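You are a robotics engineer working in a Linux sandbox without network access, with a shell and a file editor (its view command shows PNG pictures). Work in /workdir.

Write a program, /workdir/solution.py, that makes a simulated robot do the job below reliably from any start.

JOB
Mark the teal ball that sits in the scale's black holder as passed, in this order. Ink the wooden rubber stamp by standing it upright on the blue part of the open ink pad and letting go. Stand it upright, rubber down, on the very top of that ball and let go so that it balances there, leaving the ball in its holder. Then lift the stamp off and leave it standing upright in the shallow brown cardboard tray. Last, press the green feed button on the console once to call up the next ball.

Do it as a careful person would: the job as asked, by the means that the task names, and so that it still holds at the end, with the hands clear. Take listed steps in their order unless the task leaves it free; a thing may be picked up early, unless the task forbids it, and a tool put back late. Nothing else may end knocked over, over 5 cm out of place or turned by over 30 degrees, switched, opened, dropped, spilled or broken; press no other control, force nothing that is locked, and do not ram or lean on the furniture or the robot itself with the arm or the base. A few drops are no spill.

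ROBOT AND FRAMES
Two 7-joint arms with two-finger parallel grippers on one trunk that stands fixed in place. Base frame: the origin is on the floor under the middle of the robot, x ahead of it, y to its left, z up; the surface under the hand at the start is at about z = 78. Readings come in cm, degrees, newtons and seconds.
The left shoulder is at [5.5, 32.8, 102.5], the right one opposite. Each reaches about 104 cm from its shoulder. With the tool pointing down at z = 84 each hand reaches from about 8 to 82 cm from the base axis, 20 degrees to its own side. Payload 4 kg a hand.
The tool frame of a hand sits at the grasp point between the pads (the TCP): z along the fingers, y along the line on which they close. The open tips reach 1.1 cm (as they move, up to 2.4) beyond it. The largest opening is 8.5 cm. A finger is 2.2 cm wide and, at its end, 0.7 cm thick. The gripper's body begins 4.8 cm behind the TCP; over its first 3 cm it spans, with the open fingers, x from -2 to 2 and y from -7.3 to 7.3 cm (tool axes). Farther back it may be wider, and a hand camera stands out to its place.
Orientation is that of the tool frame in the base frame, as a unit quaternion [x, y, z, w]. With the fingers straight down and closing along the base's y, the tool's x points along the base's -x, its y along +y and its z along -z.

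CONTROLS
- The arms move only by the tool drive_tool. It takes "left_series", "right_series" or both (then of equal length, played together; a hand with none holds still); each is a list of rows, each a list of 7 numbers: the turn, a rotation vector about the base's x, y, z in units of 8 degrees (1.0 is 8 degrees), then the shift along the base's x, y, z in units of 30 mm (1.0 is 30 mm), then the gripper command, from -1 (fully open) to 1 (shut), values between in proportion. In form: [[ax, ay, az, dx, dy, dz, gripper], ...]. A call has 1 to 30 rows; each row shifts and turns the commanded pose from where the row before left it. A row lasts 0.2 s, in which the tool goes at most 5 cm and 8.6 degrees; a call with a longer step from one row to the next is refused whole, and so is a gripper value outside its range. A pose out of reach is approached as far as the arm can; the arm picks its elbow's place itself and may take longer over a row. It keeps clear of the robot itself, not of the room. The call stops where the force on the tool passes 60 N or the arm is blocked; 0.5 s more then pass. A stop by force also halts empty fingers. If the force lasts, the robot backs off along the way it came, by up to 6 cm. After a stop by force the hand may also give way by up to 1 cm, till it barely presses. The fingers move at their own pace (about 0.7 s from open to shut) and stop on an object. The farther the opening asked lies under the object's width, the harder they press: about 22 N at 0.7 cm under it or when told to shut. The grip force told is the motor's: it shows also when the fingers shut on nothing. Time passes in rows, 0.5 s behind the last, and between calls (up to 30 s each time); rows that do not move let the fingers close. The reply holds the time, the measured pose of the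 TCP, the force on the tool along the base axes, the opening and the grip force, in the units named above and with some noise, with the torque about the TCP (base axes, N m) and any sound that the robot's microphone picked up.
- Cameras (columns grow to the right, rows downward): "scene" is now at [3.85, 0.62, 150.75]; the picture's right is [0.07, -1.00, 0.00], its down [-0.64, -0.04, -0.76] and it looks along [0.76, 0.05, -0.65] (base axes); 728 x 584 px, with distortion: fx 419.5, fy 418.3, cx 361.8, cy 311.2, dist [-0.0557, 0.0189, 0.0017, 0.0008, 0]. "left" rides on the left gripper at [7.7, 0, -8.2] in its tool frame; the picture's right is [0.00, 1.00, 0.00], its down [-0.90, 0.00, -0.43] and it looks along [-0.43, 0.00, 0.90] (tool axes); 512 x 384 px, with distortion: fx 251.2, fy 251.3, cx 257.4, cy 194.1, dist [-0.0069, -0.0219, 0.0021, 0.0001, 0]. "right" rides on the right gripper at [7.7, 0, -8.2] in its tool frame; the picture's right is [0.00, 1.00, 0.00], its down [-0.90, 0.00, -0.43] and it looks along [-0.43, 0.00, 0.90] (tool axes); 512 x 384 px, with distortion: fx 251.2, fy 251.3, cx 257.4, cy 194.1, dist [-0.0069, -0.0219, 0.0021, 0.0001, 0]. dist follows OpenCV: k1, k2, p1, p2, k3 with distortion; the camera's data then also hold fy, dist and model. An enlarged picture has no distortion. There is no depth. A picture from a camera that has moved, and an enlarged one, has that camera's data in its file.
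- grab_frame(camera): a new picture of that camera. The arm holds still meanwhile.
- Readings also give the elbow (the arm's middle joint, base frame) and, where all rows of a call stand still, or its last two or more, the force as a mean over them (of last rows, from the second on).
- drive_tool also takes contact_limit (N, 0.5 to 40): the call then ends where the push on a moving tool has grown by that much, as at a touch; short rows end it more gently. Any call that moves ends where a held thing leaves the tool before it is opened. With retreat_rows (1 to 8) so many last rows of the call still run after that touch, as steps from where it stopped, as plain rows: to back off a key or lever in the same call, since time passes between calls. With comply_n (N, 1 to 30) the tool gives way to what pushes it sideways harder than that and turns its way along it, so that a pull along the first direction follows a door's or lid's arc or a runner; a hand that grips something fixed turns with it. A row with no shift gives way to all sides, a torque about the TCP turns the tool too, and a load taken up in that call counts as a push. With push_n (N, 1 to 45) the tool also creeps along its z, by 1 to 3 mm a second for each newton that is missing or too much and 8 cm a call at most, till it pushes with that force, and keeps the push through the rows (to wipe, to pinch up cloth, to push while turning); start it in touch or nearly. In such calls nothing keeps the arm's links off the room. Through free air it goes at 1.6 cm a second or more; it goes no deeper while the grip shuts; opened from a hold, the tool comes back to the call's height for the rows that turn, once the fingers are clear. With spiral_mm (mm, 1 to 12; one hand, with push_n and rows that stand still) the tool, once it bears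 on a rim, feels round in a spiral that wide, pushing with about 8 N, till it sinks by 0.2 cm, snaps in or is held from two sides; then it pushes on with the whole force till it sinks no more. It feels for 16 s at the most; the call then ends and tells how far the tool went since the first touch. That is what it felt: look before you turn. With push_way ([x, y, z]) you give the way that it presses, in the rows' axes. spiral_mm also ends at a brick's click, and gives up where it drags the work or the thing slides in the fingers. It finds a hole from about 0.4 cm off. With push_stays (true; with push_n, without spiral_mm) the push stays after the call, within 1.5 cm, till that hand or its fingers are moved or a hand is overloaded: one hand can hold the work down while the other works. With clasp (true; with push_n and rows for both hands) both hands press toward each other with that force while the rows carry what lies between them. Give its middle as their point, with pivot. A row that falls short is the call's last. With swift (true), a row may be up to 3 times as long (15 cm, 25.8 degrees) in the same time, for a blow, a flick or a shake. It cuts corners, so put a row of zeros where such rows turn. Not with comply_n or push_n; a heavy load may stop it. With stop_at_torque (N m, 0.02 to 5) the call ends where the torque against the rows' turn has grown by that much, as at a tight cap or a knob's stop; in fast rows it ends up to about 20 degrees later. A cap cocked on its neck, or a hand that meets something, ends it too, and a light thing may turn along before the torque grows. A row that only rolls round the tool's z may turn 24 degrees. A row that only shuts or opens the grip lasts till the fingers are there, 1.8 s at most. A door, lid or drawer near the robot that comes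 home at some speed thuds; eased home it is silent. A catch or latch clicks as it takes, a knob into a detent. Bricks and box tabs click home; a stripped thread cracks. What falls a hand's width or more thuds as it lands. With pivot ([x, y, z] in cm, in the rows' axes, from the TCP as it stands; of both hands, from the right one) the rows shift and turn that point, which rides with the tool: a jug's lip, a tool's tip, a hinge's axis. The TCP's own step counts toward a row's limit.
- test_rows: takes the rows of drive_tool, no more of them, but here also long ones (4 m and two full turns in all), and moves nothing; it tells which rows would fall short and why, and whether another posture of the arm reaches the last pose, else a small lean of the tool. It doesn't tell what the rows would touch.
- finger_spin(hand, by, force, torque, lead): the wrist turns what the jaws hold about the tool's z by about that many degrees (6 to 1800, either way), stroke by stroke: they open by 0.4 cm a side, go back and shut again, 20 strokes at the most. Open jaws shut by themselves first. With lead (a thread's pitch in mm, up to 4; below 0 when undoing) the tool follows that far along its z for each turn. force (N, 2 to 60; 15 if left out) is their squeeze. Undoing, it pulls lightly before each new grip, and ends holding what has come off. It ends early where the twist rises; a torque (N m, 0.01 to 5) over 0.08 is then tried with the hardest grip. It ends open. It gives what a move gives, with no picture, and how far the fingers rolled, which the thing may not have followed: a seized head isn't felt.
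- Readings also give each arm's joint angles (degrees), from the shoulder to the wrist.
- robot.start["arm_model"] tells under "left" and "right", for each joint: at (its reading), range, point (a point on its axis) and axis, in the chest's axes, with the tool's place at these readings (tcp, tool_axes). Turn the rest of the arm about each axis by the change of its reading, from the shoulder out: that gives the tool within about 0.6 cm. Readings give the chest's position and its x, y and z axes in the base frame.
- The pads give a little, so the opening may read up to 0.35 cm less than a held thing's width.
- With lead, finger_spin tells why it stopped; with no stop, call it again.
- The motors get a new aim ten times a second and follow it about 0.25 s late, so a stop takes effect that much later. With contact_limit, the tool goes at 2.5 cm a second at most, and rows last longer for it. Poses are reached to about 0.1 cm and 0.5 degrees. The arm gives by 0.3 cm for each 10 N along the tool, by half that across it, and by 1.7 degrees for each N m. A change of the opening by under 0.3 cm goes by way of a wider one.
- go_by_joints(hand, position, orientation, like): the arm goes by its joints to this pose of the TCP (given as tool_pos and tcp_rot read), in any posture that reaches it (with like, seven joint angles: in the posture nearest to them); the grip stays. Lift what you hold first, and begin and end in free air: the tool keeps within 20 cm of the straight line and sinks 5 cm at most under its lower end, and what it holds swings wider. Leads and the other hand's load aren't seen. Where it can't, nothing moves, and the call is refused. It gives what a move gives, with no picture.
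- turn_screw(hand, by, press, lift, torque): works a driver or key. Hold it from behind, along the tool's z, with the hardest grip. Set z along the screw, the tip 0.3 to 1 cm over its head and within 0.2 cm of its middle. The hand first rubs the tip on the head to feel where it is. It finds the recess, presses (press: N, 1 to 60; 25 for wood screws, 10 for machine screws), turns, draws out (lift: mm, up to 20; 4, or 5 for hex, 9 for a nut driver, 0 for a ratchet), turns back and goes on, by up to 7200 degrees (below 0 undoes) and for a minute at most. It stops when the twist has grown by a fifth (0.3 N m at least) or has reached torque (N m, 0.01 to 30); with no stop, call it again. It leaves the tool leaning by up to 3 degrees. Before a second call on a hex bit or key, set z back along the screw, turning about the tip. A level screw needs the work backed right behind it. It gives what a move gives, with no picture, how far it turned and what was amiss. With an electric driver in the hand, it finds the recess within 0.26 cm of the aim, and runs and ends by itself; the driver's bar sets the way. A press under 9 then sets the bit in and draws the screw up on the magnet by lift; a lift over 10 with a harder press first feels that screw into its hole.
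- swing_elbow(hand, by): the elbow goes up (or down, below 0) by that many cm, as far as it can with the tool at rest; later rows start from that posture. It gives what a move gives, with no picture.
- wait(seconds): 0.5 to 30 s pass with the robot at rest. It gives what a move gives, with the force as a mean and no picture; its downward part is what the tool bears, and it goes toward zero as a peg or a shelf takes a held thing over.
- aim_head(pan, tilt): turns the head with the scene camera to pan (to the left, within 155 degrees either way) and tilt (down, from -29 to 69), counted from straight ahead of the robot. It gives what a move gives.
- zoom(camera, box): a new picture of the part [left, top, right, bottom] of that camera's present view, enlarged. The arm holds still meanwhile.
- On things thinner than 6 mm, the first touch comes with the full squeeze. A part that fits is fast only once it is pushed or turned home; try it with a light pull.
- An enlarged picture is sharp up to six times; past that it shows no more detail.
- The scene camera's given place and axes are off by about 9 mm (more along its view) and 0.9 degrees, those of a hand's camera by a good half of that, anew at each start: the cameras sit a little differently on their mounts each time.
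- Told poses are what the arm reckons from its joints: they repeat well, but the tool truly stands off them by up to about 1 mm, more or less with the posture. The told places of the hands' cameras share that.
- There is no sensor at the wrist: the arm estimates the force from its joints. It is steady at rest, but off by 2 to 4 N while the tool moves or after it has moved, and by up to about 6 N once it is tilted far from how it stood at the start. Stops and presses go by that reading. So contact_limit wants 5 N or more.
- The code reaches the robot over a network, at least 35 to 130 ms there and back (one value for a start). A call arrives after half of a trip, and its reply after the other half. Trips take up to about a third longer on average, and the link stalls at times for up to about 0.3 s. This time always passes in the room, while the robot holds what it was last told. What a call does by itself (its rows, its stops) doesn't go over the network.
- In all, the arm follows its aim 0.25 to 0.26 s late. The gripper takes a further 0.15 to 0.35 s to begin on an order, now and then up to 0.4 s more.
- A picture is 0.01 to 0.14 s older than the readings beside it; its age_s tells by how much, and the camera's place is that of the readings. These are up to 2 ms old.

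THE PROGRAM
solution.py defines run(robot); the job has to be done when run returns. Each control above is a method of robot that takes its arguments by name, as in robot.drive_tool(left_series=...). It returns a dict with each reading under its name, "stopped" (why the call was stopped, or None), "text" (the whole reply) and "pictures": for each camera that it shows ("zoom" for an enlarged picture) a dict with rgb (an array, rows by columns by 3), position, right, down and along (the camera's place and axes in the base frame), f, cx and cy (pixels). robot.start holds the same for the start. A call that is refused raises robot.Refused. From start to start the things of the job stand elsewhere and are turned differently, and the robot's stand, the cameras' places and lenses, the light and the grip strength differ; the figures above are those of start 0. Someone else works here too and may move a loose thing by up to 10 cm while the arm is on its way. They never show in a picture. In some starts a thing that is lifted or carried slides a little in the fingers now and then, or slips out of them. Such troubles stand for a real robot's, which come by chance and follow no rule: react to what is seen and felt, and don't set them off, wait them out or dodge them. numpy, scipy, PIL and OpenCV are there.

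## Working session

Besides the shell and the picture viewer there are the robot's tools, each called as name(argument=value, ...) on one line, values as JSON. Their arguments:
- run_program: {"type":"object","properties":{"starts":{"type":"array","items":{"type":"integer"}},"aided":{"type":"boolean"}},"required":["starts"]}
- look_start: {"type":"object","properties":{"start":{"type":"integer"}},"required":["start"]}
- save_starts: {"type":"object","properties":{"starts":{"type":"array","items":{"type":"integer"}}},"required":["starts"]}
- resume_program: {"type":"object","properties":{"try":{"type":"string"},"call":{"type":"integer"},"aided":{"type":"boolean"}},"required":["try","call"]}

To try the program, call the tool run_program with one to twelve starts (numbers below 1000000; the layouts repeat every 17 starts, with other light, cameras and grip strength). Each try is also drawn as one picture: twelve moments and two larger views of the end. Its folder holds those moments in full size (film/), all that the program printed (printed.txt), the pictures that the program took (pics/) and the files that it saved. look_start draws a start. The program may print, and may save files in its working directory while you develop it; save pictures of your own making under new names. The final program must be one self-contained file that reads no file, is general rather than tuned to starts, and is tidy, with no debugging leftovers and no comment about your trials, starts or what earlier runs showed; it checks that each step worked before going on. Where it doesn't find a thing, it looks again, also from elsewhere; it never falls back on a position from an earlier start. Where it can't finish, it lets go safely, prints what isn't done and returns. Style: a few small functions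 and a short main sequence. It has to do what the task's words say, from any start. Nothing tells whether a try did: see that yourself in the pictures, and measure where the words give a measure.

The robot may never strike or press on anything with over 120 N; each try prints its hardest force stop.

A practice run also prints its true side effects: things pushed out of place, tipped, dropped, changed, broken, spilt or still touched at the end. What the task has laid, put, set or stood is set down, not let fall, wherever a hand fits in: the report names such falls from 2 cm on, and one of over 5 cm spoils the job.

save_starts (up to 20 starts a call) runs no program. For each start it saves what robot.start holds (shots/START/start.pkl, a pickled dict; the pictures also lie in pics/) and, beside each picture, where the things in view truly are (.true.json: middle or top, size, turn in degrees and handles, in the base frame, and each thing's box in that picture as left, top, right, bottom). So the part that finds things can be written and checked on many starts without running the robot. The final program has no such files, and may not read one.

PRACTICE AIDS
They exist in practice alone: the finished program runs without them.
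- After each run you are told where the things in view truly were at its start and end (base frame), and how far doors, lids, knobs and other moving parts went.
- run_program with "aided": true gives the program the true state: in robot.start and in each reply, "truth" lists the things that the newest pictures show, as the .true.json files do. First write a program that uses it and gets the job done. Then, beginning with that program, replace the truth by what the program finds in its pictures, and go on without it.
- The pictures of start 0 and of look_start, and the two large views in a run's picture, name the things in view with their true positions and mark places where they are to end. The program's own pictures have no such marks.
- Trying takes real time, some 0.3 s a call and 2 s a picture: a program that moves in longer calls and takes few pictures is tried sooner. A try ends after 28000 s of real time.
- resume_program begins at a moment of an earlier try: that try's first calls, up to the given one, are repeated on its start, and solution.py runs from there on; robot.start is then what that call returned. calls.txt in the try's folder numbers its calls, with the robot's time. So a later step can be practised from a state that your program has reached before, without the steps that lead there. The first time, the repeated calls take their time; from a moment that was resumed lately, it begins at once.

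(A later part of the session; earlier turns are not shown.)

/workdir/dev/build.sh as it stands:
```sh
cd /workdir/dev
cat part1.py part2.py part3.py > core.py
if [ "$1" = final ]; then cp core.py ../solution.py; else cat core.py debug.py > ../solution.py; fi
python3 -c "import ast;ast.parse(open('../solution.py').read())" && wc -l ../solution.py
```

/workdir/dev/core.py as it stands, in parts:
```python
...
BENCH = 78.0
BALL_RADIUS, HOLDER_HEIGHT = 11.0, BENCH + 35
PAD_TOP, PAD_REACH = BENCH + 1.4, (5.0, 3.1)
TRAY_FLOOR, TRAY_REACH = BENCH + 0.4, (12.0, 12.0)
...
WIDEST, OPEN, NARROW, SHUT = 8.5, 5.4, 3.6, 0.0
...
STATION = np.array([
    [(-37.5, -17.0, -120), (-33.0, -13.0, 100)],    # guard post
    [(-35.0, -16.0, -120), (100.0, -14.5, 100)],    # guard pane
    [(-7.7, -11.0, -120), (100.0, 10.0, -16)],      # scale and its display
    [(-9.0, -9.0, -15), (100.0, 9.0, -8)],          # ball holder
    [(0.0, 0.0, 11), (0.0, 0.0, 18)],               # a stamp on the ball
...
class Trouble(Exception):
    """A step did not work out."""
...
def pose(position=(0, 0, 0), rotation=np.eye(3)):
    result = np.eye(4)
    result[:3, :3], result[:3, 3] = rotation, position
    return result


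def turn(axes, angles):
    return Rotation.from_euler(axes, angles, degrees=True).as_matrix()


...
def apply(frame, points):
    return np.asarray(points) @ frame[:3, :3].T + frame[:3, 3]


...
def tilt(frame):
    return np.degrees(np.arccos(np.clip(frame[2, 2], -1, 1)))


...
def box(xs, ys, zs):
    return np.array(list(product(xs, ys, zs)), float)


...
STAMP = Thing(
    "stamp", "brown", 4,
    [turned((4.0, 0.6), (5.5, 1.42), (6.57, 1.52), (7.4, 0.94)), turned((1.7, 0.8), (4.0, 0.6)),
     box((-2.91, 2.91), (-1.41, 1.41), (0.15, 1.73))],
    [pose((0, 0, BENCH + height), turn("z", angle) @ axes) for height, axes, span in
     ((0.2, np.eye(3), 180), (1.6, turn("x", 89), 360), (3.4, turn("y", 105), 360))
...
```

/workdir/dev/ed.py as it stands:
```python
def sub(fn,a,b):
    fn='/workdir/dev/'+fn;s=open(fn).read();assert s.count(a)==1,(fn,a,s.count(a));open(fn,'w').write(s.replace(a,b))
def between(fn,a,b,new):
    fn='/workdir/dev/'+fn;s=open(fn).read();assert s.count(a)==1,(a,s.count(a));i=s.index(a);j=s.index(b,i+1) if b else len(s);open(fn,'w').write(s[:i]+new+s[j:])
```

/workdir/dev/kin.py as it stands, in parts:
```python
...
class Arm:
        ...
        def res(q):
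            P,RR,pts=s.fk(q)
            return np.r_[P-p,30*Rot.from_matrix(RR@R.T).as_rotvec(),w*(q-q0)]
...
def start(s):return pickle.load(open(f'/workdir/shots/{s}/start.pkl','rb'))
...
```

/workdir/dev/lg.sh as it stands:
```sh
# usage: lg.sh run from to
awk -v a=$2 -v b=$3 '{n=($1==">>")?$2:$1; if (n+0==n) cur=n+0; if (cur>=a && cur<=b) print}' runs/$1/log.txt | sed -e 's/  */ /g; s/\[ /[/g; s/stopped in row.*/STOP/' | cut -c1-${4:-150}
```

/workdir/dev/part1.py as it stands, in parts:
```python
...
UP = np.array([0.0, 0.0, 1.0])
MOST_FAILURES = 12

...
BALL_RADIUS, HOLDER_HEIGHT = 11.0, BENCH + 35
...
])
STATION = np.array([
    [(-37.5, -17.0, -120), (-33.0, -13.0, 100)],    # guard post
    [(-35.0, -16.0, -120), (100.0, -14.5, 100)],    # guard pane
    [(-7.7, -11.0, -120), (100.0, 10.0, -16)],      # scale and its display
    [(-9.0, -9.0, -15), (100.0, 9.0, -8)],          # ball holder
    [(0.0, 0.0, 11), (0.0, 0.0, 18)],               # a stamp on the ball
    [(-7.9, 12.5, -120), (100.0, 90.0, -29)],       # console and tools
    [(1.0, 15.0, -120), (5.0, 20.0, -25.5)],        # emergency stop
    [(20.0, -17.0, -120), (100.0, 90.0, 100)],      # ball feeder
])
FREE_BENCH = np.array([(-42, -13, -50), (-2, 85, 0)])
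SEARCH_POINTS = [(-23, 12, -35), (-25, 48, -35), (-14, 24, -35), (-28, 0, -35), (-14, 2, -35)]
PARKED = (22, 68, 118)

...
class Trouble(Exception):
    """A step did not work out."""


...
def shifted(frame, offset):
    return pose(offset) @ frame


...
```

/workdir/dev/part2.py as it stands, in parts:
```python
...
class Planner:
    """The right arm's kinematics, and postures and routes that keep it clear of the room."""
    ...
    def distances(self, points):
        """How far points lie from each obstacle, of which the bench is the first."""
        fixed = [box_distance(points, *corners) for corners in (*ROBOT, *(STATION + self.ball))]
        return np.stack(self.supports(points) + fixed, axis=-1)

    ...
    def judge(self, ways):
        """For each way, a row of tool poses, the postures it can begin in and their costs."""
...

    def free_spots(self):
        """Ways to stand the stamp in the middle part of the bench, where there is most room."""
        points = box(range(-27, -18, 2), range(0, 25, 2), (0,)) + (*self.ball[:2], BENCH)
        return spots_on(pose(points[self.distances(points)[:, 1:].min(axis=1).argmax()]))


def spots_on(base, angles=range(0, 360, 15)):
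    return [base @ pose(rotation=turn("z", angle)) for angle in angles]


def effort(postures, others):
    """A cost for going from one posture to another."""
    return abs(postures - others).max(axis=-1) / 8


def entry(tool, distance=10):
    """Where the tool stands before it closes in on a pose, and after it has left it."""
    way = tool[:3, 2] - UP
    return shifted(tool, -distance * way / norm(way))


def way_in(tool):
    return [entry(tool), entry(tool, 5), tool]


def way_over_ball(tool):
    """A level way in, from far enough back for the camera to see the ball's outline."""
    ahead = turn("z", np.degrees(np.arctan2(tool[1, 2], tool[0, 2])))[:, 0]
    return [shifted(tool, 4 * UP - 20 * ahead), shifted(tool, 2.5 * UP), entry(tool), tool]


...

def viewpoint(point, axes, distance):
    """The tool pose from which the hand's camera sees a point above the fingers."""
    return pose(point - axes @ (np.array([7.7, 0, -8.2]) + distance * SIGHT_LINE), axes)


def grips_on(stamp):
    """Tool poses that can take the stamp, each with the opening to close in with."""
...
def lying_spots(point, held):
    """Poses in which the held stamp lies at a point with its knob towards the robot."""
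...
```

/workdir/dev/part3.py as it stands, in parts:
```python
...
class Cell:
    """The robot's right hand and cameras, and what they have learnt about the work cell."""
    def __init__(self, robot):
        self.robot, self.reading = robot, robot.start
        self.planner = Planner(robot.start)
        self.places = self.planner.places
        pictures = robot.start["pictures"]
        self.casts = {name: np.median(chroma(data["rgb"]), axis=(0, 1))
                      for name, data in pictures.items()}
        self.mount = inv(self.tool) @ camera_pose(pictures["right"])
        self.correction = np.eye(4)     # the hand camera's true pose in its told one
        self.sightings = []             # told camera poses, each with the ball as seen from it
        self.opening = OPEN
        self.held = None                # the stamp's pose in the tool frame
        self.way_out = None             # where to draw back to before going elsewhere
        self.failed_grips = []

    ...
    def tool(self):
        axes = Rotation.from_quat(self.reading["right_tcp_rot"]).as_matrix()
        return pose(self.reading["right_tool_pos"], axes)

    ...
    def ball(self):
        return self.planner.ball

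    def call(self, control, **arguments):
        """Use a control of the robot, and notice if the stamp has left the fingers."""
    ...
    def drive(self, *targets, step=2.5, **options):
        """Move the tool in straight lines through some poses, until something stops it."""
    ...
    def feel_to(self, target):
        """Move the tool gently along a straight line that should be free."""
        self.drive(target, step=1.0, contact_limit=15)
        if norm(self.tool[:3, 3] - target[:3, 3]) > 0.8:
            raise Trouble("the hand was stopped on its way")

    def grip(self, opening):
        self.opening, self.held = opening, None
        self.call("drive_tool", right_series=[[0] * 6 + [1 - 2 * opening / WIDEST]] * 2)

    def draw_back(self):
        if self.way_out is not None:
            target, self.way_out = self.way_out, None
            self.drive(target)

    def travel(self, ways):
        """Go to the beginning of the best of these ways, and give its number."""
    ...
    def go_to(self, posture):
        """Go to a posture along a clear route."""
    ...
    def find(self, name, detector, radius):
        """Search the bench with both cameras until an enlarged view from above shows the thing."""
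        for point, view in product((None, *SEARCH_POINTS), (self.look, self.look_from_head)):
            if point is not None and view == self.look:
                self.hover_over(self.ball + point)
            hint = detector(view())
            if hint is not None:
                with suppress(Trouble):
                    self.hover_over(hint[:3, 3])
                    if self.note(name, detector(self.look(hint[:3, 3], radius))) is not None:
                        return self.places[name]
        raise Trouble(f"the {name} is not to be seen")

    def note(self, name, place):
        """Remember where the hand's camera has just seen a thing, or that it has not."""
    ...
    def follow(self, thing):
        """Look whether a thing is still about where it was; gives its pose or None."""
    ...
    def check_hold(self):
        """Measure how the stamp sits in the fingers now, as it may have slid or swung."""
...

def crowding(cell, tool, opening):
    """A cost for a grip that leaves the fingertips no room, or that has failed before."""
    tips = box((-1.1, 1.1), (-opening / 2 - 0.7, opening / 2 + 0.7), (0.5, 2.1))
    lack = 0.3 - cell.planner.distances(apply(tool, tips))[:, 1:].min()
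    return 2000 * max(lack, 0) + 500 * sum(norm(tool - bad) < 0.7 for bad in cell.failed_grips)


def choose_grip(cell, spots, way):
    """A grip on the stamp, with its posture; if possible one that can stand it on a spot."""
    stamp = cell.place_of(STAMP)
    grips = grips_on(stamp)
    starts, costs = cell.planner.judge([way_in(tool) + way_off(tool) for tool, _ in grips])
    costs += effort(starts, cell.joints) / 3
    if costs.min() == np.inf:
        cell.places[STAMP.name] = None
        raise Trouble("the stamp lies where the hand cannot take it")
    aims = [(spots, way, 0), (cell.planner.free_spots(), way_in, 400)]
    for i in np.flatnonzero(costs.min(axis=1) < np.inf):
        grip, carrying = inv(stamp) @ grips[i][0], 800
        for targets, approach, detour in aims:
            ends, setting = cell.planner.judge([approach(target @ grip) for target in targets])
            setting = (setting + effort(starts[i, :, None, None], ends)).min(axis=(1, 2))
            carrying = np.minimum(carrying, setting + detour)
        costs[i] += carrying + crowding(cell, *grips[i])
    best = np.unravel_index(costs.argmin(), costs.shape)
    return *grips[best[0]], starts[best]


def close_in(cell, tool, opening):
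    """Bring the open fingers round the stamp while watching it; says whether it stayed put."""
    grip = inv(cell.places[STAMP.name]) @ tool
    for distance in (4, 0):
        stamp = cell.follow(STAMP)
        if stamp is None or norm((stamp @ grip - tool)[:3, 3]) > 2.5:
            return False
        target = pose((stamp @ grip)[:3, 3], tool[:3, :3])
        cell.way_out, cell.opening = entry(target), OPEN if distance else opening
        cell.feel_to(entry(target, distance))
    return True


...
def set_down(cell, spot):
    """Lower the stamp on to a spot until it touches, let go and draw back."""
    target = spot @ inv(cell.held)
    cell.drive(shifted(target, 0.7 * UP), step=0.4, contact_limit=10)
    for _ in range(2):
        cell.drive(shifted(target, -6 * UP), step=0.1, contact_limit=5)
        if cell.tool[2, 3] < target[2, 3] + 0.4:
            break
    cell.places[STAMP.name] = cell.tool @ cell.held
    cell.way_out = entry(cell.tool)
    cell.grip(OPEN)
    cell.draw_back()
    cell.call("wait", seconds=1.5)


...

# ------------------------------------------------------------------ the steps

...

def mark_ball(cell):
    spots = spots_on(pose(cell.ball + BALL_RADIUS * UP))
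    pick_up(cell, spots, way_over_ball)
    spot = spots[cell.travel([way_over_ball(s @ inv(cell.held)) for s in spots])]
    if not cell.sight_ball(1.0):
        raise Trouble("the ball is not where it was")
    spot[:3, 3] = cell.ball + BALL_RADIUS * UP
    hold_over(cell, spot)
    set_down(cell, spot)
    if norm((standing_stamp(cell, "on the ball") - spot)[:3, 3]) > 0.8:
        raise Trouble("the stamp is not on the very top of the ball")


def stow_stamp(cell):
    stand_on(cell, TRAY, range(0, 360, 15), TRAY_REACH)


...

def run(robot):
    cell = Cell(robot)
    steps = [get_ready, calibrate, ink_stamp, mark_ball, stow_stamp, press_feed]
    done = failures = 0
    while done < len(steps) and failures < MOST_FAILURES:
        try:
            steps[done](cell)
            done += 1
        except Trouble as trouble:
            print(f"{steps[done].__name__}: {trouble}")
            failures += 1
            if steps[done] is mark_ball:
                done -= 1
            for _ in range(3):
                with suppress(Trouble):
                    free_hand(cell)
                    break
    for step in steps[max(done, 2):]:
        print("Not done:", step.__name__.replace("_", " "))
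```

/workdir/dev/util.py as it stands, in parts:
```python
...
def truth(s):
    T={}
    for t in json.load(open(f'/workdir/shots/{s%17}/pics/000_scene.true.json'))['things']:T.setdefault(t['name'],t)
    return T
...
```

```bash
cd /workdir; for r in 012_start1 012_start3 012_start6 012_start15 011_start15 011_start6; do echo == $r; grep -n -B3 -e slipped -e " slide " runs/$r/log.txt | sed -e 's/  */ /g; s/\[ /[/g' | cut -c1-170 | grep -v -e '^--' | head -24; done
```

```text
== 012_start1
49-47 go_by 76.7 [50.74 -16.03 93.3 ] [46 33 29 88 -5 65 -90] gap 2.0@1 F [-2.0, 0.6, -1.0] w 2.99 like 0 
50-48 drive 77.9 [50.92 -17.06 87.79] [44 36 28 93 -6 56 -90] gap 3.6@11 F [-3.6, 2.5, -1.6] w 2.99 
51-50 drive 79.3 [50.71 -24.42 87.01] [42 36 31 99 -1 51 -86] gap -0.2@9 F [-4.7, 44.3, -20.3] w 2.99 
52:move 1 slide [0.01 -0.14 -0.02] tilt 1 7 yaw -43.0 -40.0 w 2.99
80-74 drive 113.2 [50.95 -17.05 87.85] [44 36 27 95 -5 54 -79] gap 3.1@11 F [-1.3, 0.8, 1.3] w 2.99 
81-76 drive 114.8 [50.85 -6.89 87.76] [52 42 26 83 -6 62 -89] gap 3.3@11 F [-1.5, -0.3, -0.7] w 2.99 
82-78 drive 117.2 [50.7 -24.85 87.35] [41 34 30 101 1 48 -74] gap -0.1@9 F [-8.9, 35.3, -14.5] w 2.99 
83:move 3 slide [0.05 -0.2 0. ] tilt 2 7 yaw -14.0 -11.0 w 2.99
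105-96 drive 156.2 [51.92 -16.46 83.17] [43 41 27 94 -10 50 -90] gap 2.8@11 F [-2.5, -0.2, 1.6] w 5.44 15 
106-97 drive 157.8 [51.91 -16.46 83.17] [43 41 27 94 -10 50 -90] gap 2.9@11 F [-2.4, -0.2, 1.6] w 2.99 
107-98 drive 158.9 [51.9 -16.47 88.29] [44 37 29 91 -8 57 -91] gap 2.9@11 F [-1.6, 0.6, 0.3] w 0.0 
108:move 3 the stamp slipped out of the fingers
126-113 go_by 179.7 [50.69 -16.12 93.13] [46 32 31 90 -7 62 -87] gap 2.2@1 F [-2.9, -0.3, 0.4] w 3.03 like 0 
127-114 drive 180.9 [50.88 -16.99 87.71] [44 36 29 95 -8 54 -85] gap 3.7@11 F [0.4, 0.0, 1.5] w 3.03 
128-116 drive 182.3 [50.72 -24.23 86.91] [43 35 32 101 -2 49 -82] gap -0.2@9 F [-5.7, 45.5, -18.7] w 3.03 
129:move 5 slide [0.06 -0.26 0. ] tilt 1 6 yaw 90.0 93.0 w 3.03
152-135 drive 211.6 [50.85 -18.17 88.22] [43 35 29 95 -8 55 -90] gap 3.9@11 F [-1.4, 0.6, 0.3] w 2.99 
153- 136 held stamp OK 0.90 at [50.87 -18.09 82.99] d [0. 0.14 0. ] tilt 0.9 err [-0.08 0.03 -0.11] yaw -84/97.0 tilt 0 cpu 0.1
154-137 go_by 213.7 [45.52 -10.51 90.22] [52 33 27 94 -6 60 -88] gap 7.6@1 F [1.3, -1.6, 0.6] w 0.2 like 0 
155:move 5 the stamp slipped out of the fingers
179-157 go_by 247.6 [44.27 -13.01 90.14] [70 47 1 122 -103 -73 12] gap 7.4@5 F [-1.8, 0.4, 0.2] w 1.56 like 0 
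180- >> 157 set_down
181-158 drive 248.8 [44.65 -13.29 89.57] [69 48 1 122 -102 -72 11] gap 8.0@5 F [-1.7, -0.4, 0.1] w 0.0 10 stopped in row 4 (right hand): the held thing left the tool; the
182:move 6 the stamp slipped out of the fingers
== 012_start3
47-45 go_by 74.8 [47.53 -26.1 93.27] [38 23 29 104 -1 54 -87] gap 6.5@9 F [-3.2, 1.3, 0.2] w 3.0 like 0 
48-46 drive 76.2 [47.77 -26.95 87.68] [35 28 28 109 -4 44 -85] gap 5.6@9 F [-1.5, 1.4, 0.8] w 3.0 
49-48 drive 77.9 [48.13 -34.61 86.89] [36 30 34 113 4 38 -85] gap -0.3@9 F [-2.0, 1.7, -4.1] w 3.0 stopped in row 4 (right hand): the force on the tool passed its limit a
50:move 1 slide [0.14 -0.14 -0.11] tilt 1 8 yaw 73.0 74.0 w 3.0
73-68 drive 108.0 [47.73 -26.95 87.8 ] [36 28 29 109 -4 44 -83] gap 5.6@9 F [-1.9, 0.4, 0.3] w 3.0 
74-70 drive 109.7 [47.88 -16.92 87.79] [47 32 28 101 -5 50 -94] gap 9.1@2 F [-2.9, -0.8, -0.4] w 3.0 
75-72 drive 112.5 [48.32 -34.44 87.26] [38 31 36 112 4 39 -84] gap 0.3@9 F [-2.9, 2.3, 2.7] w 3.0 stopped in row 9 (right hand): the force on the tool passed its limit at
76:move 3 slide [-0.19 -0.51 -0.36] tilt 1 9 yaw 73.0 73.0 w 3.0
98-91 go_by 143.0 [47.54 -25.94 93.31] [39 23 30 103 -2 55 -88] gap 6.6@9 F [-3.6, 0.9, -0.5] w 2.96 like 0 
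99-92 drive 144.2 [47.76 -26.88 87.74] [36 28 29 108 -4 46 -86] gap 5.7@9 F [-3.1, 2.0, 0.3] w 3.0 
100-94 drive 145.4 [48.06 -24.79 88.42] [39 29 29 106 -4 48 -88] gap 7.8@9 F [-4.0, 1.0, 0.7] w 0.0 stopped in row 3 (right hand): the held thing left the tool; the comma
101:move 4 the stamp slipped out of the fingers
123-117 drive 174.5 [47.6 -34.64 87.62] [26 33 32 101 -7 56 -125] gap -0.9@8 F [-7.8, 39.0, -6.4] w 3.0 
124-119 drive 177.0 [47.92 -19.33 87.96] [36 36 27 93 -15 65 -142] gap 7.9@1 F [-2.6, 0.0, -1.5] w 3.0 
125-121 drive 179.4 [47.75 -34.23 87.91] [23 33 30 100 -10 58 -125] gap -0.7@8 F [-1.4, 1.3, -1.4] w 0.0 stopped in row 8 (right hand): the held thing left the tool; the 
126:move 11 the stamp slipped out of the fingers
220-197 drive 320.3 [47.91 -27.02 87.59] [20 25 3 111 18 41 -98] gap 6.3@9 F [-2.7, 2.2, -0.3] w 3.0 
221-199 drive 322.0 [47.84 -16.98 87.76] [32 29 3 103 17 48 -108] gap 9.1@2 F [-3.7, 0.8, -1.9] w 3.0 
222-201 drive 324.8 [47.68 -35.38 87.01] [19 25 10 116 28 36 -96] gap -0.3@9 F [-1.3, 0.0, -1.1] w 3.0 stopped in row 9 (right hand): the force on the tool passed its lim
223:move 17 slide [-0.07 -0.04 -0.02] tilt 4 10 yaw 43.0 47.0 w 3.0
246-221 drive 355.7 [47.9 -26.97 87.81] [20 26 4 109 16 44 -104] gap 6.0@9 F [-2.8, 1.2, -0.4] w 2.96 
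247-223 drive 357.2 [47.86 -17.05 87.69] [30 31 1 100 16 52 -115] gap 9.1@2 F [-2.3, 0.2, -1.2] w 2.96 
248-225 drive 359.8 [47.74 -35.03 87.01] [20 26 10 114 26 39 -103] gap -0.3@9 F [0.3, -0.5, -0.5] w 2.96 stopped in row 8 (right hand): the force on the tool passed its l
249:move 19 slide [-0.14 -0.04 0.1 ] tilt 3 10 yaw 43.0 46.0 w 2.96
== 012_start6
73-67 go_by 116.6 [48.78 -21.16 93.27] [42 27 29 97 -4 59 -87] gap 4.2@1 F [-1.1, -0.4, -1.5] w 2.99 like 0 
74-68 drive 117.8 [48.91 -22.11 87.71] [40 32 28 102 -6 50 -86] gap 5.7@9 F [-2.1, -0.1, -2.5] w 2.99 
75-70 drive 119.7 [48.89 -29.11 86.93] [40 32 32 107 0 44 -84] gap 0.0@9 F [-1.3, 4.7, -3.8] w 2.99 stopped in row 4 (right hand): the force on the tool passed its limit 
76:move 1 slide [0.12 -0.2 0.08] tilt 0 7 yaw 150.0 152.0 w 2.99
99-90 drive 149.8 [48.91 -22.01 87.52] [41 32 28 102 -5 49 -87] gap 5.9@9 F [0.9, 0.4, 0.1] w 2.99 
100-92 drive 151.5 [48.88 -11.92 87.52] [50 37 28 93 -6 56 -97] gap 5.9@11 F [-1.1, -2.1, -2.0] w 2.99 
101-94 drive 154.0 [48.87 -29.44 86.84] [39 32 32 108 2 44 -84] gap -0.3@9 F [-3.1, 41.6, -22.2] w 2.99 
102:move 3 slide [0.04 -0.17 -0.02] tilt 1 8 yaw 166.0 168.0 w 2.99
125-114 drive 184.5 [48.92 -22.1 87.6 ] [40 32 28 102 -5 49 -86] gap 5.7@9 F [-0.2, -1.3, -1.5] w 2.99 
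126-116 drive 186.3 [48.9 -12.12 87.73] [49 36 27 93 -7 56 -96] gap 5.8@11 F [-1.0, -2.3, -2.4] w 2.99 
127-118 drive 189.0 [49.29 -29.22 86.9 ] [41 33 34 107 0 44 -84] gap 0.0@9 F [-1.8, 3.2, -5.1] w 2.99 stopped in row 8 (right hand): the force on the tool passed its limi
128:move 5 slide [0.03 -0.28 -0. ] tilt 1 7 yaw 166.0 166.0 w 2.99
150-137 go_by 218.4 [48.43 -21.1 93.02] [44 26 30 101 -2 55 -77] gap 4.4@1 F [-1.1, -1.3, -2.3] w 2.99 like 0 
151-138 drive 219.6 [48.85 -21.96 87.42] [41 30 28 105 -4 46 -75] gap 5.7@11 F [-1.3, -0.2, -2.0] w 2.99 
152-140 drive 221.6 [48.83 -12.12 87.61] [50 35 27 96 -6 52 -86] gap 5.7@11 F [-1.5, 0.1, -1.1] w 0.0 stopped in row 5 (right hand): the held thing left the tool; the com
153:move 6 the stamp slipped out of the fingers
== 012_start15
50-51 drive 76.4 [48. -7.88 87.91] [34 28 0 105 10 36 -42] gap 9.4@2 F [-1.8, 1.5, -2.6] w 2.99 
51-53 drive 78.7 [47.95 12. 87.75] [52 43 2 76 9 51 -58] gap 6.1@3 F [-2.1, 0.4, -0.6] w 2.99 
52-55 drive 81.0 [48. -7.91 87.88] [35 28 0 105 9 36 -42] gap 9.4@2 F [-1.9, -0.6, -1.1] w 2.99 
53:move 3 slide [-0.05 -0.01 0.7 ] tilt 3 3 yaw 119.0 118.0 w 2.99
73-72 go_by 109.3 [46.77 2.22 93.07] [47 31 1 88 13 53 -69] gap 9.4@5 F [-1.4, 0.1, -0.9] w 3.04 like 0 
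74-73 drive 110.7 [47.92 2.01 87.67] [46 36 2 91 13 46 -70] gap 9.8@0 F [-0.3, 0.8, -0.8] w 3.04 
75-75 drive 112.9 [47.94 12.17 87.62] [54 45 2 72 12 56 -74] gap 6.0@3 F [-0.1, 0.4, -0.1] w 0.0 stopped in row 5 (right hand): the held thing left the tool; the commande
76:move 4 the stamp slipped out of the fingers
126-124 drive 196.6 [47.87 -8.01 87.69] [19 36 -31 97 -141 -55 66] gap 4.5@8 F [-0.4, 0.4, -0.4] w 2.99 
127-126 drive 199.1 [48. 11.93 87.68] [41 53 -30 62 -141 -75 62] gap 6.1@3 F [-0.6, 0.0, -0.3] w 2.99 
128-128 drive 201.3 [48. -4.68 87.82] [22 39 -32 92 -140 -59 64] gap 5.7@8 F [-0.1, -0.1, -1.0] w 0.0 stopped in row 8 (right hand): the held thing left the tool; the com
129:move 13 the stamp slipped out of the fingers
149- 144 held stamp LOST 0.25 at [53.66 4.89 81.92] d [1.61 -0.42 -2.49] tilt 52.3 err [4.33 -0.5 3.79] yaw 66/60.0 tilt 81 cpu 0.2
150- >> 144 free_hand
151-145 go_by 231.2 [55.28 4.14 85.7 ] [32 58 1 49 -11 81 -50] gap 6.6@13 F [-0.1, -0.5, 0.6] w 0.0 like 32 stopped (right hand): the held thing left the tool; the comman
152:move 14 the stamp slipped out of the fingers
198-186 drive 299.6 [47.92 -7.96 87.8 ] [18 36 -32 98 -141 -55 66] gap 4.2@8 F [-2.7, 0.7, 0.1] w 2.99 
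199-188 drive 301.8 [47.93 12.03 87.65] [41 53 -30 63 -142 -74 62] gap 6.2@3 F [-1.4, 0.7, 0.1] w 2.99 
200-190 drive 304.3 [47.9 -7.84 87.74] [18 36 -32 97 -141 -55 67] gap 4.3@8 F [-1.6, -1.3, 0.2] w 2.99 
201:move 19 slide [-0.05 -0. 0.73] tilt 4 4 yaw 75.0 73.0 w 2.99
225-214 drive 338.1 [47.85 12.02 87.58] [40 50 -28 68 -142 -67 75] gap 6.1@3 F [-0.8, -0.8, -1.0] w 2.99 
226-216 drive 340.4 [47.92 -7.91 87.73] [18 34 -29 101 -143 -48 82] gap 5.2@8 F [0.6, 1.0, 0.4] w 2.99 
227-218 drive 342.7 [47.94 11.92 87.58] [40 50 -28 69 -142 -66 75] gap 6.0@3 F [-1.1, -0.7, -1.7] w 2.99 
228:move 24 slide [-0.01 0.05 0.6 ] tilt 4 4 yaw 90.0 88.0 w 2.99
== 011_start15
68-60 drive 84.7 [56.69 -13.34 90. ] [65 56 26 83 -138 -68 52] gap 7.4@7 F [-0.8, 1.5, -3.0] w 2.92 
69- 61 held stamp OK 0.91 at [56.64 -13.23 84.15] d [0.01 0.04 -0.1 ] tilt 1.2 err [0.1 -0.08 -0.35] yaw 153/153.0 tilt 1 cpu 0.1
70-62 go_by 86.4 [56.59 -12.84 104.76] [59 39 16 80 -131 -80 68] gap 7.0@8 F [-1.6, 0.5, -3.2] w 0.0 like 3 thud
71:mark_ball: the stamp slipped out of the fingers
== 011_start6
44- 42 track ink pad OK 0.96 at [45.68 -3.96 79.38] d [-0.08 -0.04 0.01] tilt 0.1 err [0.18 0.04] yaw -69/-68.0 cpu 0.1
45- >> 42 hold_over
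46-43 drive 64.4 [45.74 -3.86 87.1 ] [26 45 -30 81 -149 -73 30] gap 7.0@5 F [-0.2, 0.8, -2.1] w 0.0 
47:ink_stamp: the stamp slipped out of the fingers
```

```bash
cd /workdir; grep -n LAB_GRIP runs/012_start*/solution.py | grep = ; grep -h "grip heading" runs/012_start15/log.txt | head -5; sh dev/lg.sh 012_start15 45 62 170;  sh dev/lg.sh 012_start15 138 146 170; sh dev/lg.sh 012_start1 148 158 170
```

```text
runs/012_start1/solution.py:1162:            _S["force"] = LAB_GRIP
runs/012_start1/solution.py:1185:LAB_GRIP = (5.2, 80)
runs/012_start15/solution.py:1162:            _S["force"] = LAB_GRIP
runs/012_start15/solution.py:1185:LAB_GRIP = (5.2, 80)
runs/012_start3/solution.py:1162:            _S["force"] = LAB_GRIP
runs/012_start3/solution.py:1185:LAB_GRIP = (5.2, 80)
runs/012_start6/solution.py:1162:            _S["force"] = LAB_GRIP
runs/012_start6/solution.py:1185:LAB_GRIP = (5.2, 80)
    34 grip heading -27 pitch 80 x_z 0.18 in stamp [0.  0.  5.2] 5.4 cpu 0.2
    63 grip heading -15 pitch 80 x_z 0.18 in stamp [ 0.  -0.   5.2] 5.4 cpu 0.5
    80 grip heading -179 pitch 77 x_z -0.22 in stamp [0.01 1.19 3.45] 3.6 cpu 0.1
    100 grip heading -45 pitch 80 x_z 0.18 in stamp [ 0.  -0.   5.2] 5.4 cpu 0.5
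    133 grip heading 159 pitch 77 x_z -0.22 in stamp [0.02 1.19 3.45] 3.6 cpu 0.1
 45 held stamp OK 0.87 at [48.09 -27.72 82.88] d [-0.26 0.03 -0.13] tilt 3.2 err [-0.31 0.14 -0.22] yaw 93/93.0 tilt 0 cpu 0.1
46 go_by 71.2 [48.01 -17.7 89.89] [37 24 18 107 -2 43 -37] gap 9.0@11 F [-2.3, 0.2, -1.6] w 2.99 like 0 
47 go_by 72.5 [47.39 -8.09 91.6 ] [41 26 8 100 4 47 -44] gap 10.2@11 F [-1.1, -0.1, -0.3] w 2.99 like 0 
48 go_by 73.7 [46.86 1.92 93.26] [45 30 0 90 10 50 -51] gap 9.8@5 F [-2.6, 0.4, -0.4] w 2.99 like 0 
49 drive 74.9 [48.05 1.98 87.78] [44 35 1 93 10 42 -52] gap 9.9@0 F [-2.9, 0.1, -0.2] w 2.99 
51 drive 76.4 [48. -7.88 87.91] [34 28 0 105 10 36 -42] gap 9.4@2 F [-1.8, 1.5, -2.6] w 2.99 
53 drive 78.7 [47.95 12. 87.75] [52 43 2 76 9 51 -58] gap 6.1@3 F [-2.1, 0.4, -0.6] w 2.99 
55 drive 81.0 [48. -7.91 87.88] [35 28 0 105 9 36 -42] gap 9.4@2 F [-1.9, -0.6, -1.1] w 2.99 
move 3 slide [-0.05 -0.01 0.7 ] tilt 3 3 yaw 119.0 118.0 w 2.99
 57 held stamp OK 0.86 at [47.75 -8. 83.34] d [-0.06 -0.1 0.79] tilt 1.1 err [-0.3 -0.05 -0.16] yaw 118/118.0 tilt 3 cpu 0.1
 >> 57 free_hand
58 go_by 83.3 [46.74 2.13 92.44] [47 31 1 90 13 51 -68] gap 9.3@5 F [-0.9, 1.6, -0.5] w 2.99 like 0 
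 >> 58 set_down
59 drive 88.7 [48.03 2.19 83.35] [47 39 2 94 14 38 -70] gap 5.4@0 F [-3.1, 1.0, 0.5] w 2.99 10 
60 drive 91.9 [48.04 2.21 82.5 ] [47 40 3 94 14 37 -70] gap 4.6@0 F [-2.4, -0.5, 0.4] w 2.99 5 STOP
61 drive 93.2 [48.04 2.21 82.5 ] [47 40 3 94 14 37 -70] gap 4.6@0 F [-2.3, -0.4, 0.2] w 5.47 
62 drive 95.4 [46.87 2.24 92.34] [48 31 2 90 12 51 -67] gap 9.2@5 F [-0.5, 0.6, -0.4] w 5.47 
 138 track stamp OK 0.92 at [51.79 5.44 79.01] d [-0.24 0.13 -0.61] tilt 88.9 err [-0.16 0.12 -0.42] yaw 69/70.0 tilt 89 cpu 0.1
139 drive 224.4 [55.68 3.87 84.59] [32 59 1 49 -11 81 -50] gap 5.2@13 F [-0.7, -0.4, 2.0] w 5.41 15 
 140 track stamp OK 0.94 at [51.85 5.44 79.18] d [-0.24 0.11 -0.23] tilt 88.6 err [-0.1 0.12 -0.23] yaw 69/70.0 tilt 89 cpu 0.1
141 drive 226.8 [55.3 4.21 80.69] [32 61 1 52 -11 75 -49] gap 1.9@13 F [0.4, -0.7, 1.4] w 3.61 15 
142 drive 228.3 [55.31 4.2 80.72] [32 61 1 52 -11 75 -49] gap 2.0@13 F [-0.3, -0.9, 1.8] w 1.52 
143 drive 229.5 [55.27 4.16 85.73] [32 58 1 49 -11 81 -50] gap 6.6@13 F [-0.9, -1.1, 0.2] w 1.4 
 144 held stamp LOST 0.00 at [53.31 5.05 82.55] d [1.26 -0.26 -1.86] tilt 91.2 err [4.72 -0.58 2.08] yaw 67/60.0 tilt 81 cpu 0.1
 144 held stamp LOST 0.25 at [53.66 4.89 81.92] d [1.61 -0.42 -2.49] tilt 52.3 err [4.33 -0.5 3.79] yaw 66/60.0 tilt 81 cpu 0.2
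 >> 144 free_hand
145 go_by 231.2 [55.28 4.14 85.7 ] [32 58 1 49 -11 81 -50] gap 6.6@13 F [-0.1, -0.5, 0.6] w 0.0 like 32 stopped (right hand): the held thing left the tool; the commanded 
move 14 the stamp slipped out of the fingers
 >> 145 free_hand
146 drive 232.7 [55.27 4.15 85.69] [32 58 1 49 -11 81 -50] gap 6.6@13 F [-0.1, -0.5, 0.6] w 2.0 
 148 track stamp OK 0.92 at [42.9 -8.21 81.18] d [0.1 -0.37 -0.2 ] tilt 101.9 err [0.08 -0.26 -0.08] yaw -79/-79.0 tilt 102 cpu 0.1
149 drive 233.3 [42.13 -4.32 81.93] [51 47 -1 87 22 65 37] gap 3.5@2 F [-3.2, 0.7, 1.6] w 3.6 15 
150 drive 234.9 [42.13 -4.25 82. ] [51 46 -1 87 22 65 37] gap 3.7@2 F [-3.5, -0.1, 1.0] w 1.56 
151 drive 236.0 [42.07 -4.19 87.03] [50 42 -2 84 22 72 40] gap 8.7@2 F [-3.7, 0.5, 0.1] w 1.56 
 152 held stamp OK 0.99 at [42.9 -8.23 85.68] d [0.13 -0.38 -0.69] tilt 96.3 err [0.07 -0.33 -0.23] yaw -77/-79.0 tilt 102 cpu 0.1
 >> 152 free_hand
153 go_by 239.4 [29.69 -8.38 88.17] [45 14 7 128 -18 32 30] gap 9.8@8 F [-0.3, 0.3, -1.1] w 1.56 like 0 
154 go_by 241.3 [35.02 -4.96 88.15] [47 15 6 134 -37 7 24] gap 9.9@0 F [1.2, 0.0, 0.0] w 1.56 like 1 
155 go_by 243.3 [40.78 -10.95 89.26] [54 16 11 140 -61 -16 22] gap 8.7@5 F [-1.1, -0.7, 0.1] w 1.56 like 1 
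156 go_by 245.4 [46.98 -10.55 89.41] [62 32 6 131 -82 -44 17] gap 3.9@5 F [-0.8, 1.0, -0.1] w 1.56 like 1 
157 go_by 247.6 [44.27 -13.01 90.14] [70 47 1 122 -103 -73 12] gap 7.4@5 F [-1.8, 0.4, 0.2] w 1.56 like 0 
 >> 157 set_down
158 drive 248.8 [44.65 -13.29 89.57] [69 48 1 122 -102 -72 11] gap 8.0@5 F [-1.7, -0.4, 0.1] w 0.0 10 STOP
move 6 the stamp slipped out of the fingers
 >> 158 free_hand
```

```bash
cd /workdir/dev; mkdir -p old/c5 && cp part*.py old/c5/; cat > /tmp/e1.py <<'EOF'
import sys; sys.path.insert(0,'/workdir/dev')
from ed import *
between('part1.py','STATION = np.array([','FREE_BENCH','''STATION = np.array([
    [(-37.5, -17.0, -120), (-33.0, -13.0, 100)],    # guard post
    [(-35.0, -17.0, -120), (100.0, -13.3, 100)],    # guard pane
    [(-5.2, -10.5, -120), (100.0, 9.7, -19)],       # scale
    [(-7.5, -10.5, -120), (0.0, 1.0, -30)],         # its display
    [(-7.5, -7.5, -19), (100.0, 7.5, -7)],          # ball holder
    [(0.0, 0.0, 11), (0.0, 0.0, 18)],               # a stamp on the ball
    [(-7.8, 14.0, -120), (100.0, 90.0, -29)],       # console and tools
    [(1.0, 15.0, -120), (5.0, 20.0, -25.5)],        # emergency stop
    [(-5.0, 40.5, -120), (-1.5, 44.5, -27)],        # main switch
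    [(20.0, -17.0, -120), (100.0, 90.0, 100)],      # ball feeder
])
''')
sub('part1.py','PARKED = (22, 68, 118)','BESIDE_BALL = np.array([-9, 12, 0])\nPARKED = (22, 68, 118)')
sub('part1.py','MOST_FAILURES = 12','PATIENCE = 15')
sub('part1.py','''    """A step did not work out."""
''','''    """A step did not work out; its weight tells how much of the patience that uses up."""

    def __init__(self, text, weight=1):
        super().__init__(text)
        self.weight = weight
''')
between('part2.py','def way_over_ball','def viewpoint','''def way_down(tool):
    """The way of a hand that sets the stamp down and draws back; on the ball, from beside it."""
    return way_up(tool)[::-1] + [tool, entry(tool)]


def way_up(tool):
    """The way of a hand that has taken the stamp: up, and from the ball also to the side."""
    if tool[2, 3] < HOLDER_HEIGHT:
        return [shifted(tool, 4.5 * UP)]
    return [shifted(tool, 1.5 * UP), shifted(tool, 1.5 * UP + BESIDE_BALL)]


''')
EOF
python3 /tmp/e1.py; grep -n "way_off\|way_over_ball\|way_in\b" part*.py
```

```text
part2.py:157:def way_in(tool):
part3.py:217:    starts, costs = cell.planner.judge([way_in(tool) + way_off(tool) for tool, _ in grips])
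part3.py:222:    aims = [(spots, way, 0), (cell.planner.free_spots(), way_in, 400)]
part3.py:247:def pick_up(cell, spots, way=way_in):
part3.py:263:    cell.drive(*way_off(cell.tool))
part3.py:303:        angle = angles[cell.travel([way_in(s @ inv(cell.held)) for s in spots_on(base, angles)])]
part3.py:326:    if cell.planner.judge([way_in(s @ inv(cell.held)) for s in spots])[1].min() == np.inf:
part3.py:328:    set_down(cell, spots[cell.travel([way_in(s @ inv(cell.held)) for s in spots])])
part3.py:372:    pick_up(cell, spots, way_over_ball)
part3.py:373:    spot = spots[cell.travel([way_over_ball(s @ inv(cell.held)) for s in spots])]
part3.py:392:    tool = tools[cell.travel([way_in(tool) for tool in tools])]
```

```bash
cd /workdir/dev; cat > /tmp/e2.py <<'EOF'
import sys; sys.path.insert(0,'/workdir/dev')
from ed import *
sub('part3.py','''        self.opening = OPEN
        self.held''','''        self.opening = WIDEST
        self.held''')
sub('part3.py','''        self.opening, self.held = opening, None
        self.call("drive_tool", right_series=[[0] * 6 + [1 - 2 * opening / WIDEST]] * 2)
''','''        if opening != self.opening:
            self.opening, self.held = opening, None
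            self.call("drive_tool", right_series=[[0] * 6 + [1 - 2 * opening / WIDEST]] * 2)
''')
sub('part3.py','''is not to be seen")

    def note''','''is not to be seen", weight=5)

    def note''')
between('part3.py','def crowding','# ------------------------------------------------------------------ the steps','''def crowding(cell, tool, opening):
    """A cost for a grip that leaves the fingertips no room, or that has failed before."""
    tips = box((-1.1, 0, 1.1), np.outer((-1, 1), (opening / 2, opening / 2 + 0.7)).ravel(), (0, 2.1))
    lack = 0.3 - cell.planner.distances(apply(tool, tips))[:, 1:].min()
    return 2000 * max(lack, 0) + 500 * sum(norm(tool - bad) < 0.7 for bad in cell.failed_grips)


def ways_down(spots, held):
    return [way_down(spot @ inv(held)) for spot in spots]


def choose_grip(cell, spots):
    """A grip on the stamp, with its posture; if possible one that can stand it on a spot."""
    stamp, planner = cell.place_of(STAMP), cell.planner
    grips = grips_on(stamp)
    starts, costs = planner.judge([way_in(tool) + way_up(tool) for tool, _ in grips])
    costs += effort(starts, cell.joints) / 3
    for i in np.flatnonzero(costs.min(axis=1) < np.inf):
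        held = inv(grips[i][0]) @ stamp
        for detours, targets in enumerate([spots, *planner.refuges(held)]):
            ends, setting = planner.judge(ways_down(targets, held))
            if setting.min() < np.inf:
                break
        setting = (setting + effort(starts[i, :, None, None], ends)).min(axis=(1, 2))
        costs[i] += setting + 400 * detours + crowding(cell, *grips[i])
    best = np.unravel_index(costs.argmin(), costs.shape)
    if costs[best] > 3000:
        cell.places[STAMP.name] = None
        raise Trouble("the stamp lies where the hand cannot take it", weight=4)
    return *grips[best[0]], starts[best]


def close_in(cell, tool, opening):
    """Bring the open fingers round the stamp while watching it; says whether it stayed put."""
    grip = inv(cell.places[STAMP.name]) @ tool
    for distance in (4, 0):
        stamp = cell.follow(STAMP)
        if stamp is None or norm((stamp @ grip - tool)[:3, 3]) > 2.5:
            return False
        target = pose((stamp @ grip)[:3, 3], tool[:3, :3])
        cell.way_out, cell.opening = entry(target), OPEN if distance else opening
        cell.feel_to(entry(target, distance))
    return True


def pick_up(cell, spots):
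    """Take the stamp from wherever it stands or lies, to stand it on one of the spots."""
    for _ in range(4):
        tool, opening, posture = choose_grip(cell, spots)
        cell.go_to(posture)
        cell.failed_grips.append(tool)
        if close_in(cell, tool, opening):
            break
        cell.draw_back()
    else:
        raise Trouble("the stamp does not stay in its place")
    cell.grip(SHUT)
    if not 1.1 < cell.reading["right_width"] < 3.5:
        raise Trouble("the fingers did not close on the stamp's handle")
    cell.held = inv(cell.tool) @ cell.places[STAMP.name]
    cell.failed_grips, cell.way_out = [], None
    cell.drive(*way_up(cell.tool))
    cell.check_hold()


def carry(cell, spots):
    """Carry the stamp to just above the best of these spots, and give that spot."""
    ways = ways_down(spots, cell.held)
    best = cell.travel(ways)
    cell.way_out, cell.places[STAMP.name] = cell.tool, spots[best]
    cell.drive(*ways[best][1:-2])
    return spots[best]


def set_down(cell, spot):
    """Lower the stamp on to a spot until it touches, let go and draw back."""
    cell.check_hold()
    target = spot @ inv(cell.held)
    if tilt(inv(target) @ cell.tool) > 15:
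        raise Trouble("the stamp has swung in the fingers")
    cell.drive(shifted(target, 0.7 * UP), step=0.5, contact_limit=10)
    for _ in range(2):
        cell.drive(shifted(target, -6 * UP), step=0.1, contact_limit=5)
        if cell.tool[2, 3] < target[2, 3] + 0.4:
            break
    cell.places[STAMP.name] = cell.tool @ cell.held
    cell.way_out = entry(cell.tool)
    cell.grip(OPEN)
    cell.draw_back()
    cell.call("wait", seconds=1.5)


def standing_stamp(cell, where):
    stamp = cell.follow(STAMP)
    if stamp is None or tilt(stamp) > 8:
        raise Trouble(f"the stamp is not standing {where}")
    return stamp


def stand_on(cell, thing, angles, reach):
    """Stand the stamp on the pad or in the tray, wherever that is by then, and check it."""
    pick_up(cell, spots_on(cell.place_of(thing), angles))
    for _ in range(4):
        base = cell.place_of(thing)
        spot = carry(cell, spots_on(base, angles))
        found = cell.follow(thing)
        if found is not None and norm((found - base)[:3, 3]) < 2:
            break
    else:
        raise Trouble(f"the {thing.name} does not stay in its place")
    set_down(cell, found @ inv(base) @ spot)
    stamp = standing_stamp(cell, f"on the {thing.name}")
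    cell.follow(thing)
    foot = apply(inv(cell.place_of(thing)) @ stamp, STAMP.parts[-1])
    if (abs(foot[:, :2]) > reach).any():
        raise Trouble(f"the stamp is not wholly on the {thing.name}")


def free_hand(cell):
    """Put a stamp that is still held on a free part of the bench, and open the hand."""
    if cell.held is not None:
        standing, lying = cell.planner.refuges(cell.held)
        possible = cell.planner.judge(ways_down(standing, cell.held))[1].min() < np.inf
        set_down(cell, carry(cell, standing if possible else lying))
    cell.grip(max(cell.opening, min(cell.reading["right_width"] + 2, OPEN)))
    cell.draw_back()
    cell.grip(OPEN)


''')
between('part3.py','def mark_ball','def stow_stamp','''def mark_ball(cell):
    spots = spots_on(pose(cell.ball + BALL_RADIUS * UP))
    pick_up(cell, spots)
    set_down(cell, carry(cell, spots))
    if norm((standing_stamp(cell, "on the ball") - spots[0])[:2, 3]) > 1:
        raise Trouble("the stamp is not on the very top of the ball")


''')
sub('part3.py','''    cell.grip(OPEN)
    post =''','''    post =''')
between('part3.py','def run(robot)','','''def run(robot):
    steps = [get_ready, calibrate, ink_stamp, mark_ball, stow_stamp, press_feed]
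    cell, done, patience = Cell(robot), 0, PATIENCE
    while done < len(steps) and patience > 0:
        try:
            free_hand(cell)
            steps[done](cell)
            done += 1
        except Trouble as trouble:
            print(f"{steps[done].__name__}: {trouble}")
            patience -= trouble.weight
            if steps[done] is mark_ball:    # fresh ink for the next attempt
                done -= 1
    with suppress(Trouble):
        free_hand(cell)
    for step in steps[max(done, 2):]:
        print("Not done:", step.__name__.replace("_", " "))
''')
between('part2.py','    def free_spots','def spots_on','''    def refuges(self, held):
        """Ways to stand the held stamp, and ways to lay it, where the bench has most room."""
        points = box(range(-27, -16, 2), range(2, 31, 2), (0,)) + (*self.ball[:2], BENCH)
        point = points[self.distances(points)[:, 1:].min(axis=1).argmax()]
        return spots_on(pose(point)), lying_spots(point, held)


''')
EOF
python3 /tmp/e2.py; sh build.sh; cat > t_cov.py <<'EOF'
from util import *
import kin,time
from core import *
class Fake:
    def __init__(s,n):
        st=kin.start(n);T=kin.truth(n);s.planner=Planner(st);s.planner.ball=s.ball=np.array(T['soccer ball']['centre']);s.places=s.planner.places
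        p=T['ink pad'];s.places['ink pad']=pose((*p['top'][:2],PAD_TOP),turn('z',p['yaw']))
        p=T['box lid'];s.places['tray']=pose((*p['top'][:2],TRAY_FLOOR),turn('z',p['yaw']))
        s.failed_grips=[];s.joints=np.array([28,17,-31,91,-145,-71,95.]);s.T=T
    def place_of(s,t):return s.places[t.name]
def lying(rng,c,xr=(-37,-2),yr=(-11,70)):
    while 1:
        r=STAMP.rests[rng.integers(12,60)];p=np.array([rng.uniform(*xr),rng.uniform(*yr),0])+(*c.ball[:2],0)
        f=shifted(r,(p-apply(r,2.5*UP))*(1,1,0));pts=apply(f,np.vstack(STAMP.parts))
        for up in (0,0.45,0.65,1.45):
            d=c.planner.distances(pts+up*UP)
            if d[:,1:].min()>-0.05:
                if up and c.planner.distances(apply(f,np.array([[0,0,.8],[0,0,6.3]]))*(1,1,0)+(0,0,BENCH+up-.15))[:,1:].min(axis=1).max()>0: break
                return shifted(f,up*UP)
if __name__=='__main__':
    rng=np.random.default_rng(1);N=int(sys.argv[1]);res=[]
    im=np.full((420,900,3),255,np.uint8)
    for k in range(N):
        if k%10==0:c=Fake(k//10%17)
        f=c.places['stamp']=lying(rng,c);g=grips_on(f)
        costs=c.planner.judge([way_in(t)+way_up(t) for t,_ in g])[1].min(axis=1)
        cr=np.array([crowding(c,*x) for x in g])
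        ok=costs<np.inf;kind=3 if not ok.any() else 0 if cr[ok].min()==0 else 1 if cr[ok].min()<600 else 2
        res.append(kind)
        a,b=[(int(760-10*(q[1]-c.ball[1])),int(10-10*(q[0]-c.ball[0]))) for q in (f[:3,3],apply(f,6.3*UP))]
        col=[(200,230,200),(0,200,255),(255,0,0),(0,0,255)][kind];cv2.line(im,a,b,col,1);cv2.circle(im,b,4,col,-1)
    for lo,hi in STATION[:-1]:cv2.rectangle(im,(int(760-10*hi[1]),int(10-10*hi[0])),(int(760-10*lo[1]),int(10-10*lo[0])),(0,0,0))
    cv2.imwrite('a.png',im);print(np.bincount(res)/N)
EOF
time python3 t_cov.py 1700
```

```text
1149 ../solution.py
[0.7  0.01 0.01 0.28]
real	0m30.824s
user	0m30.541s
sys	0m0.368s
```

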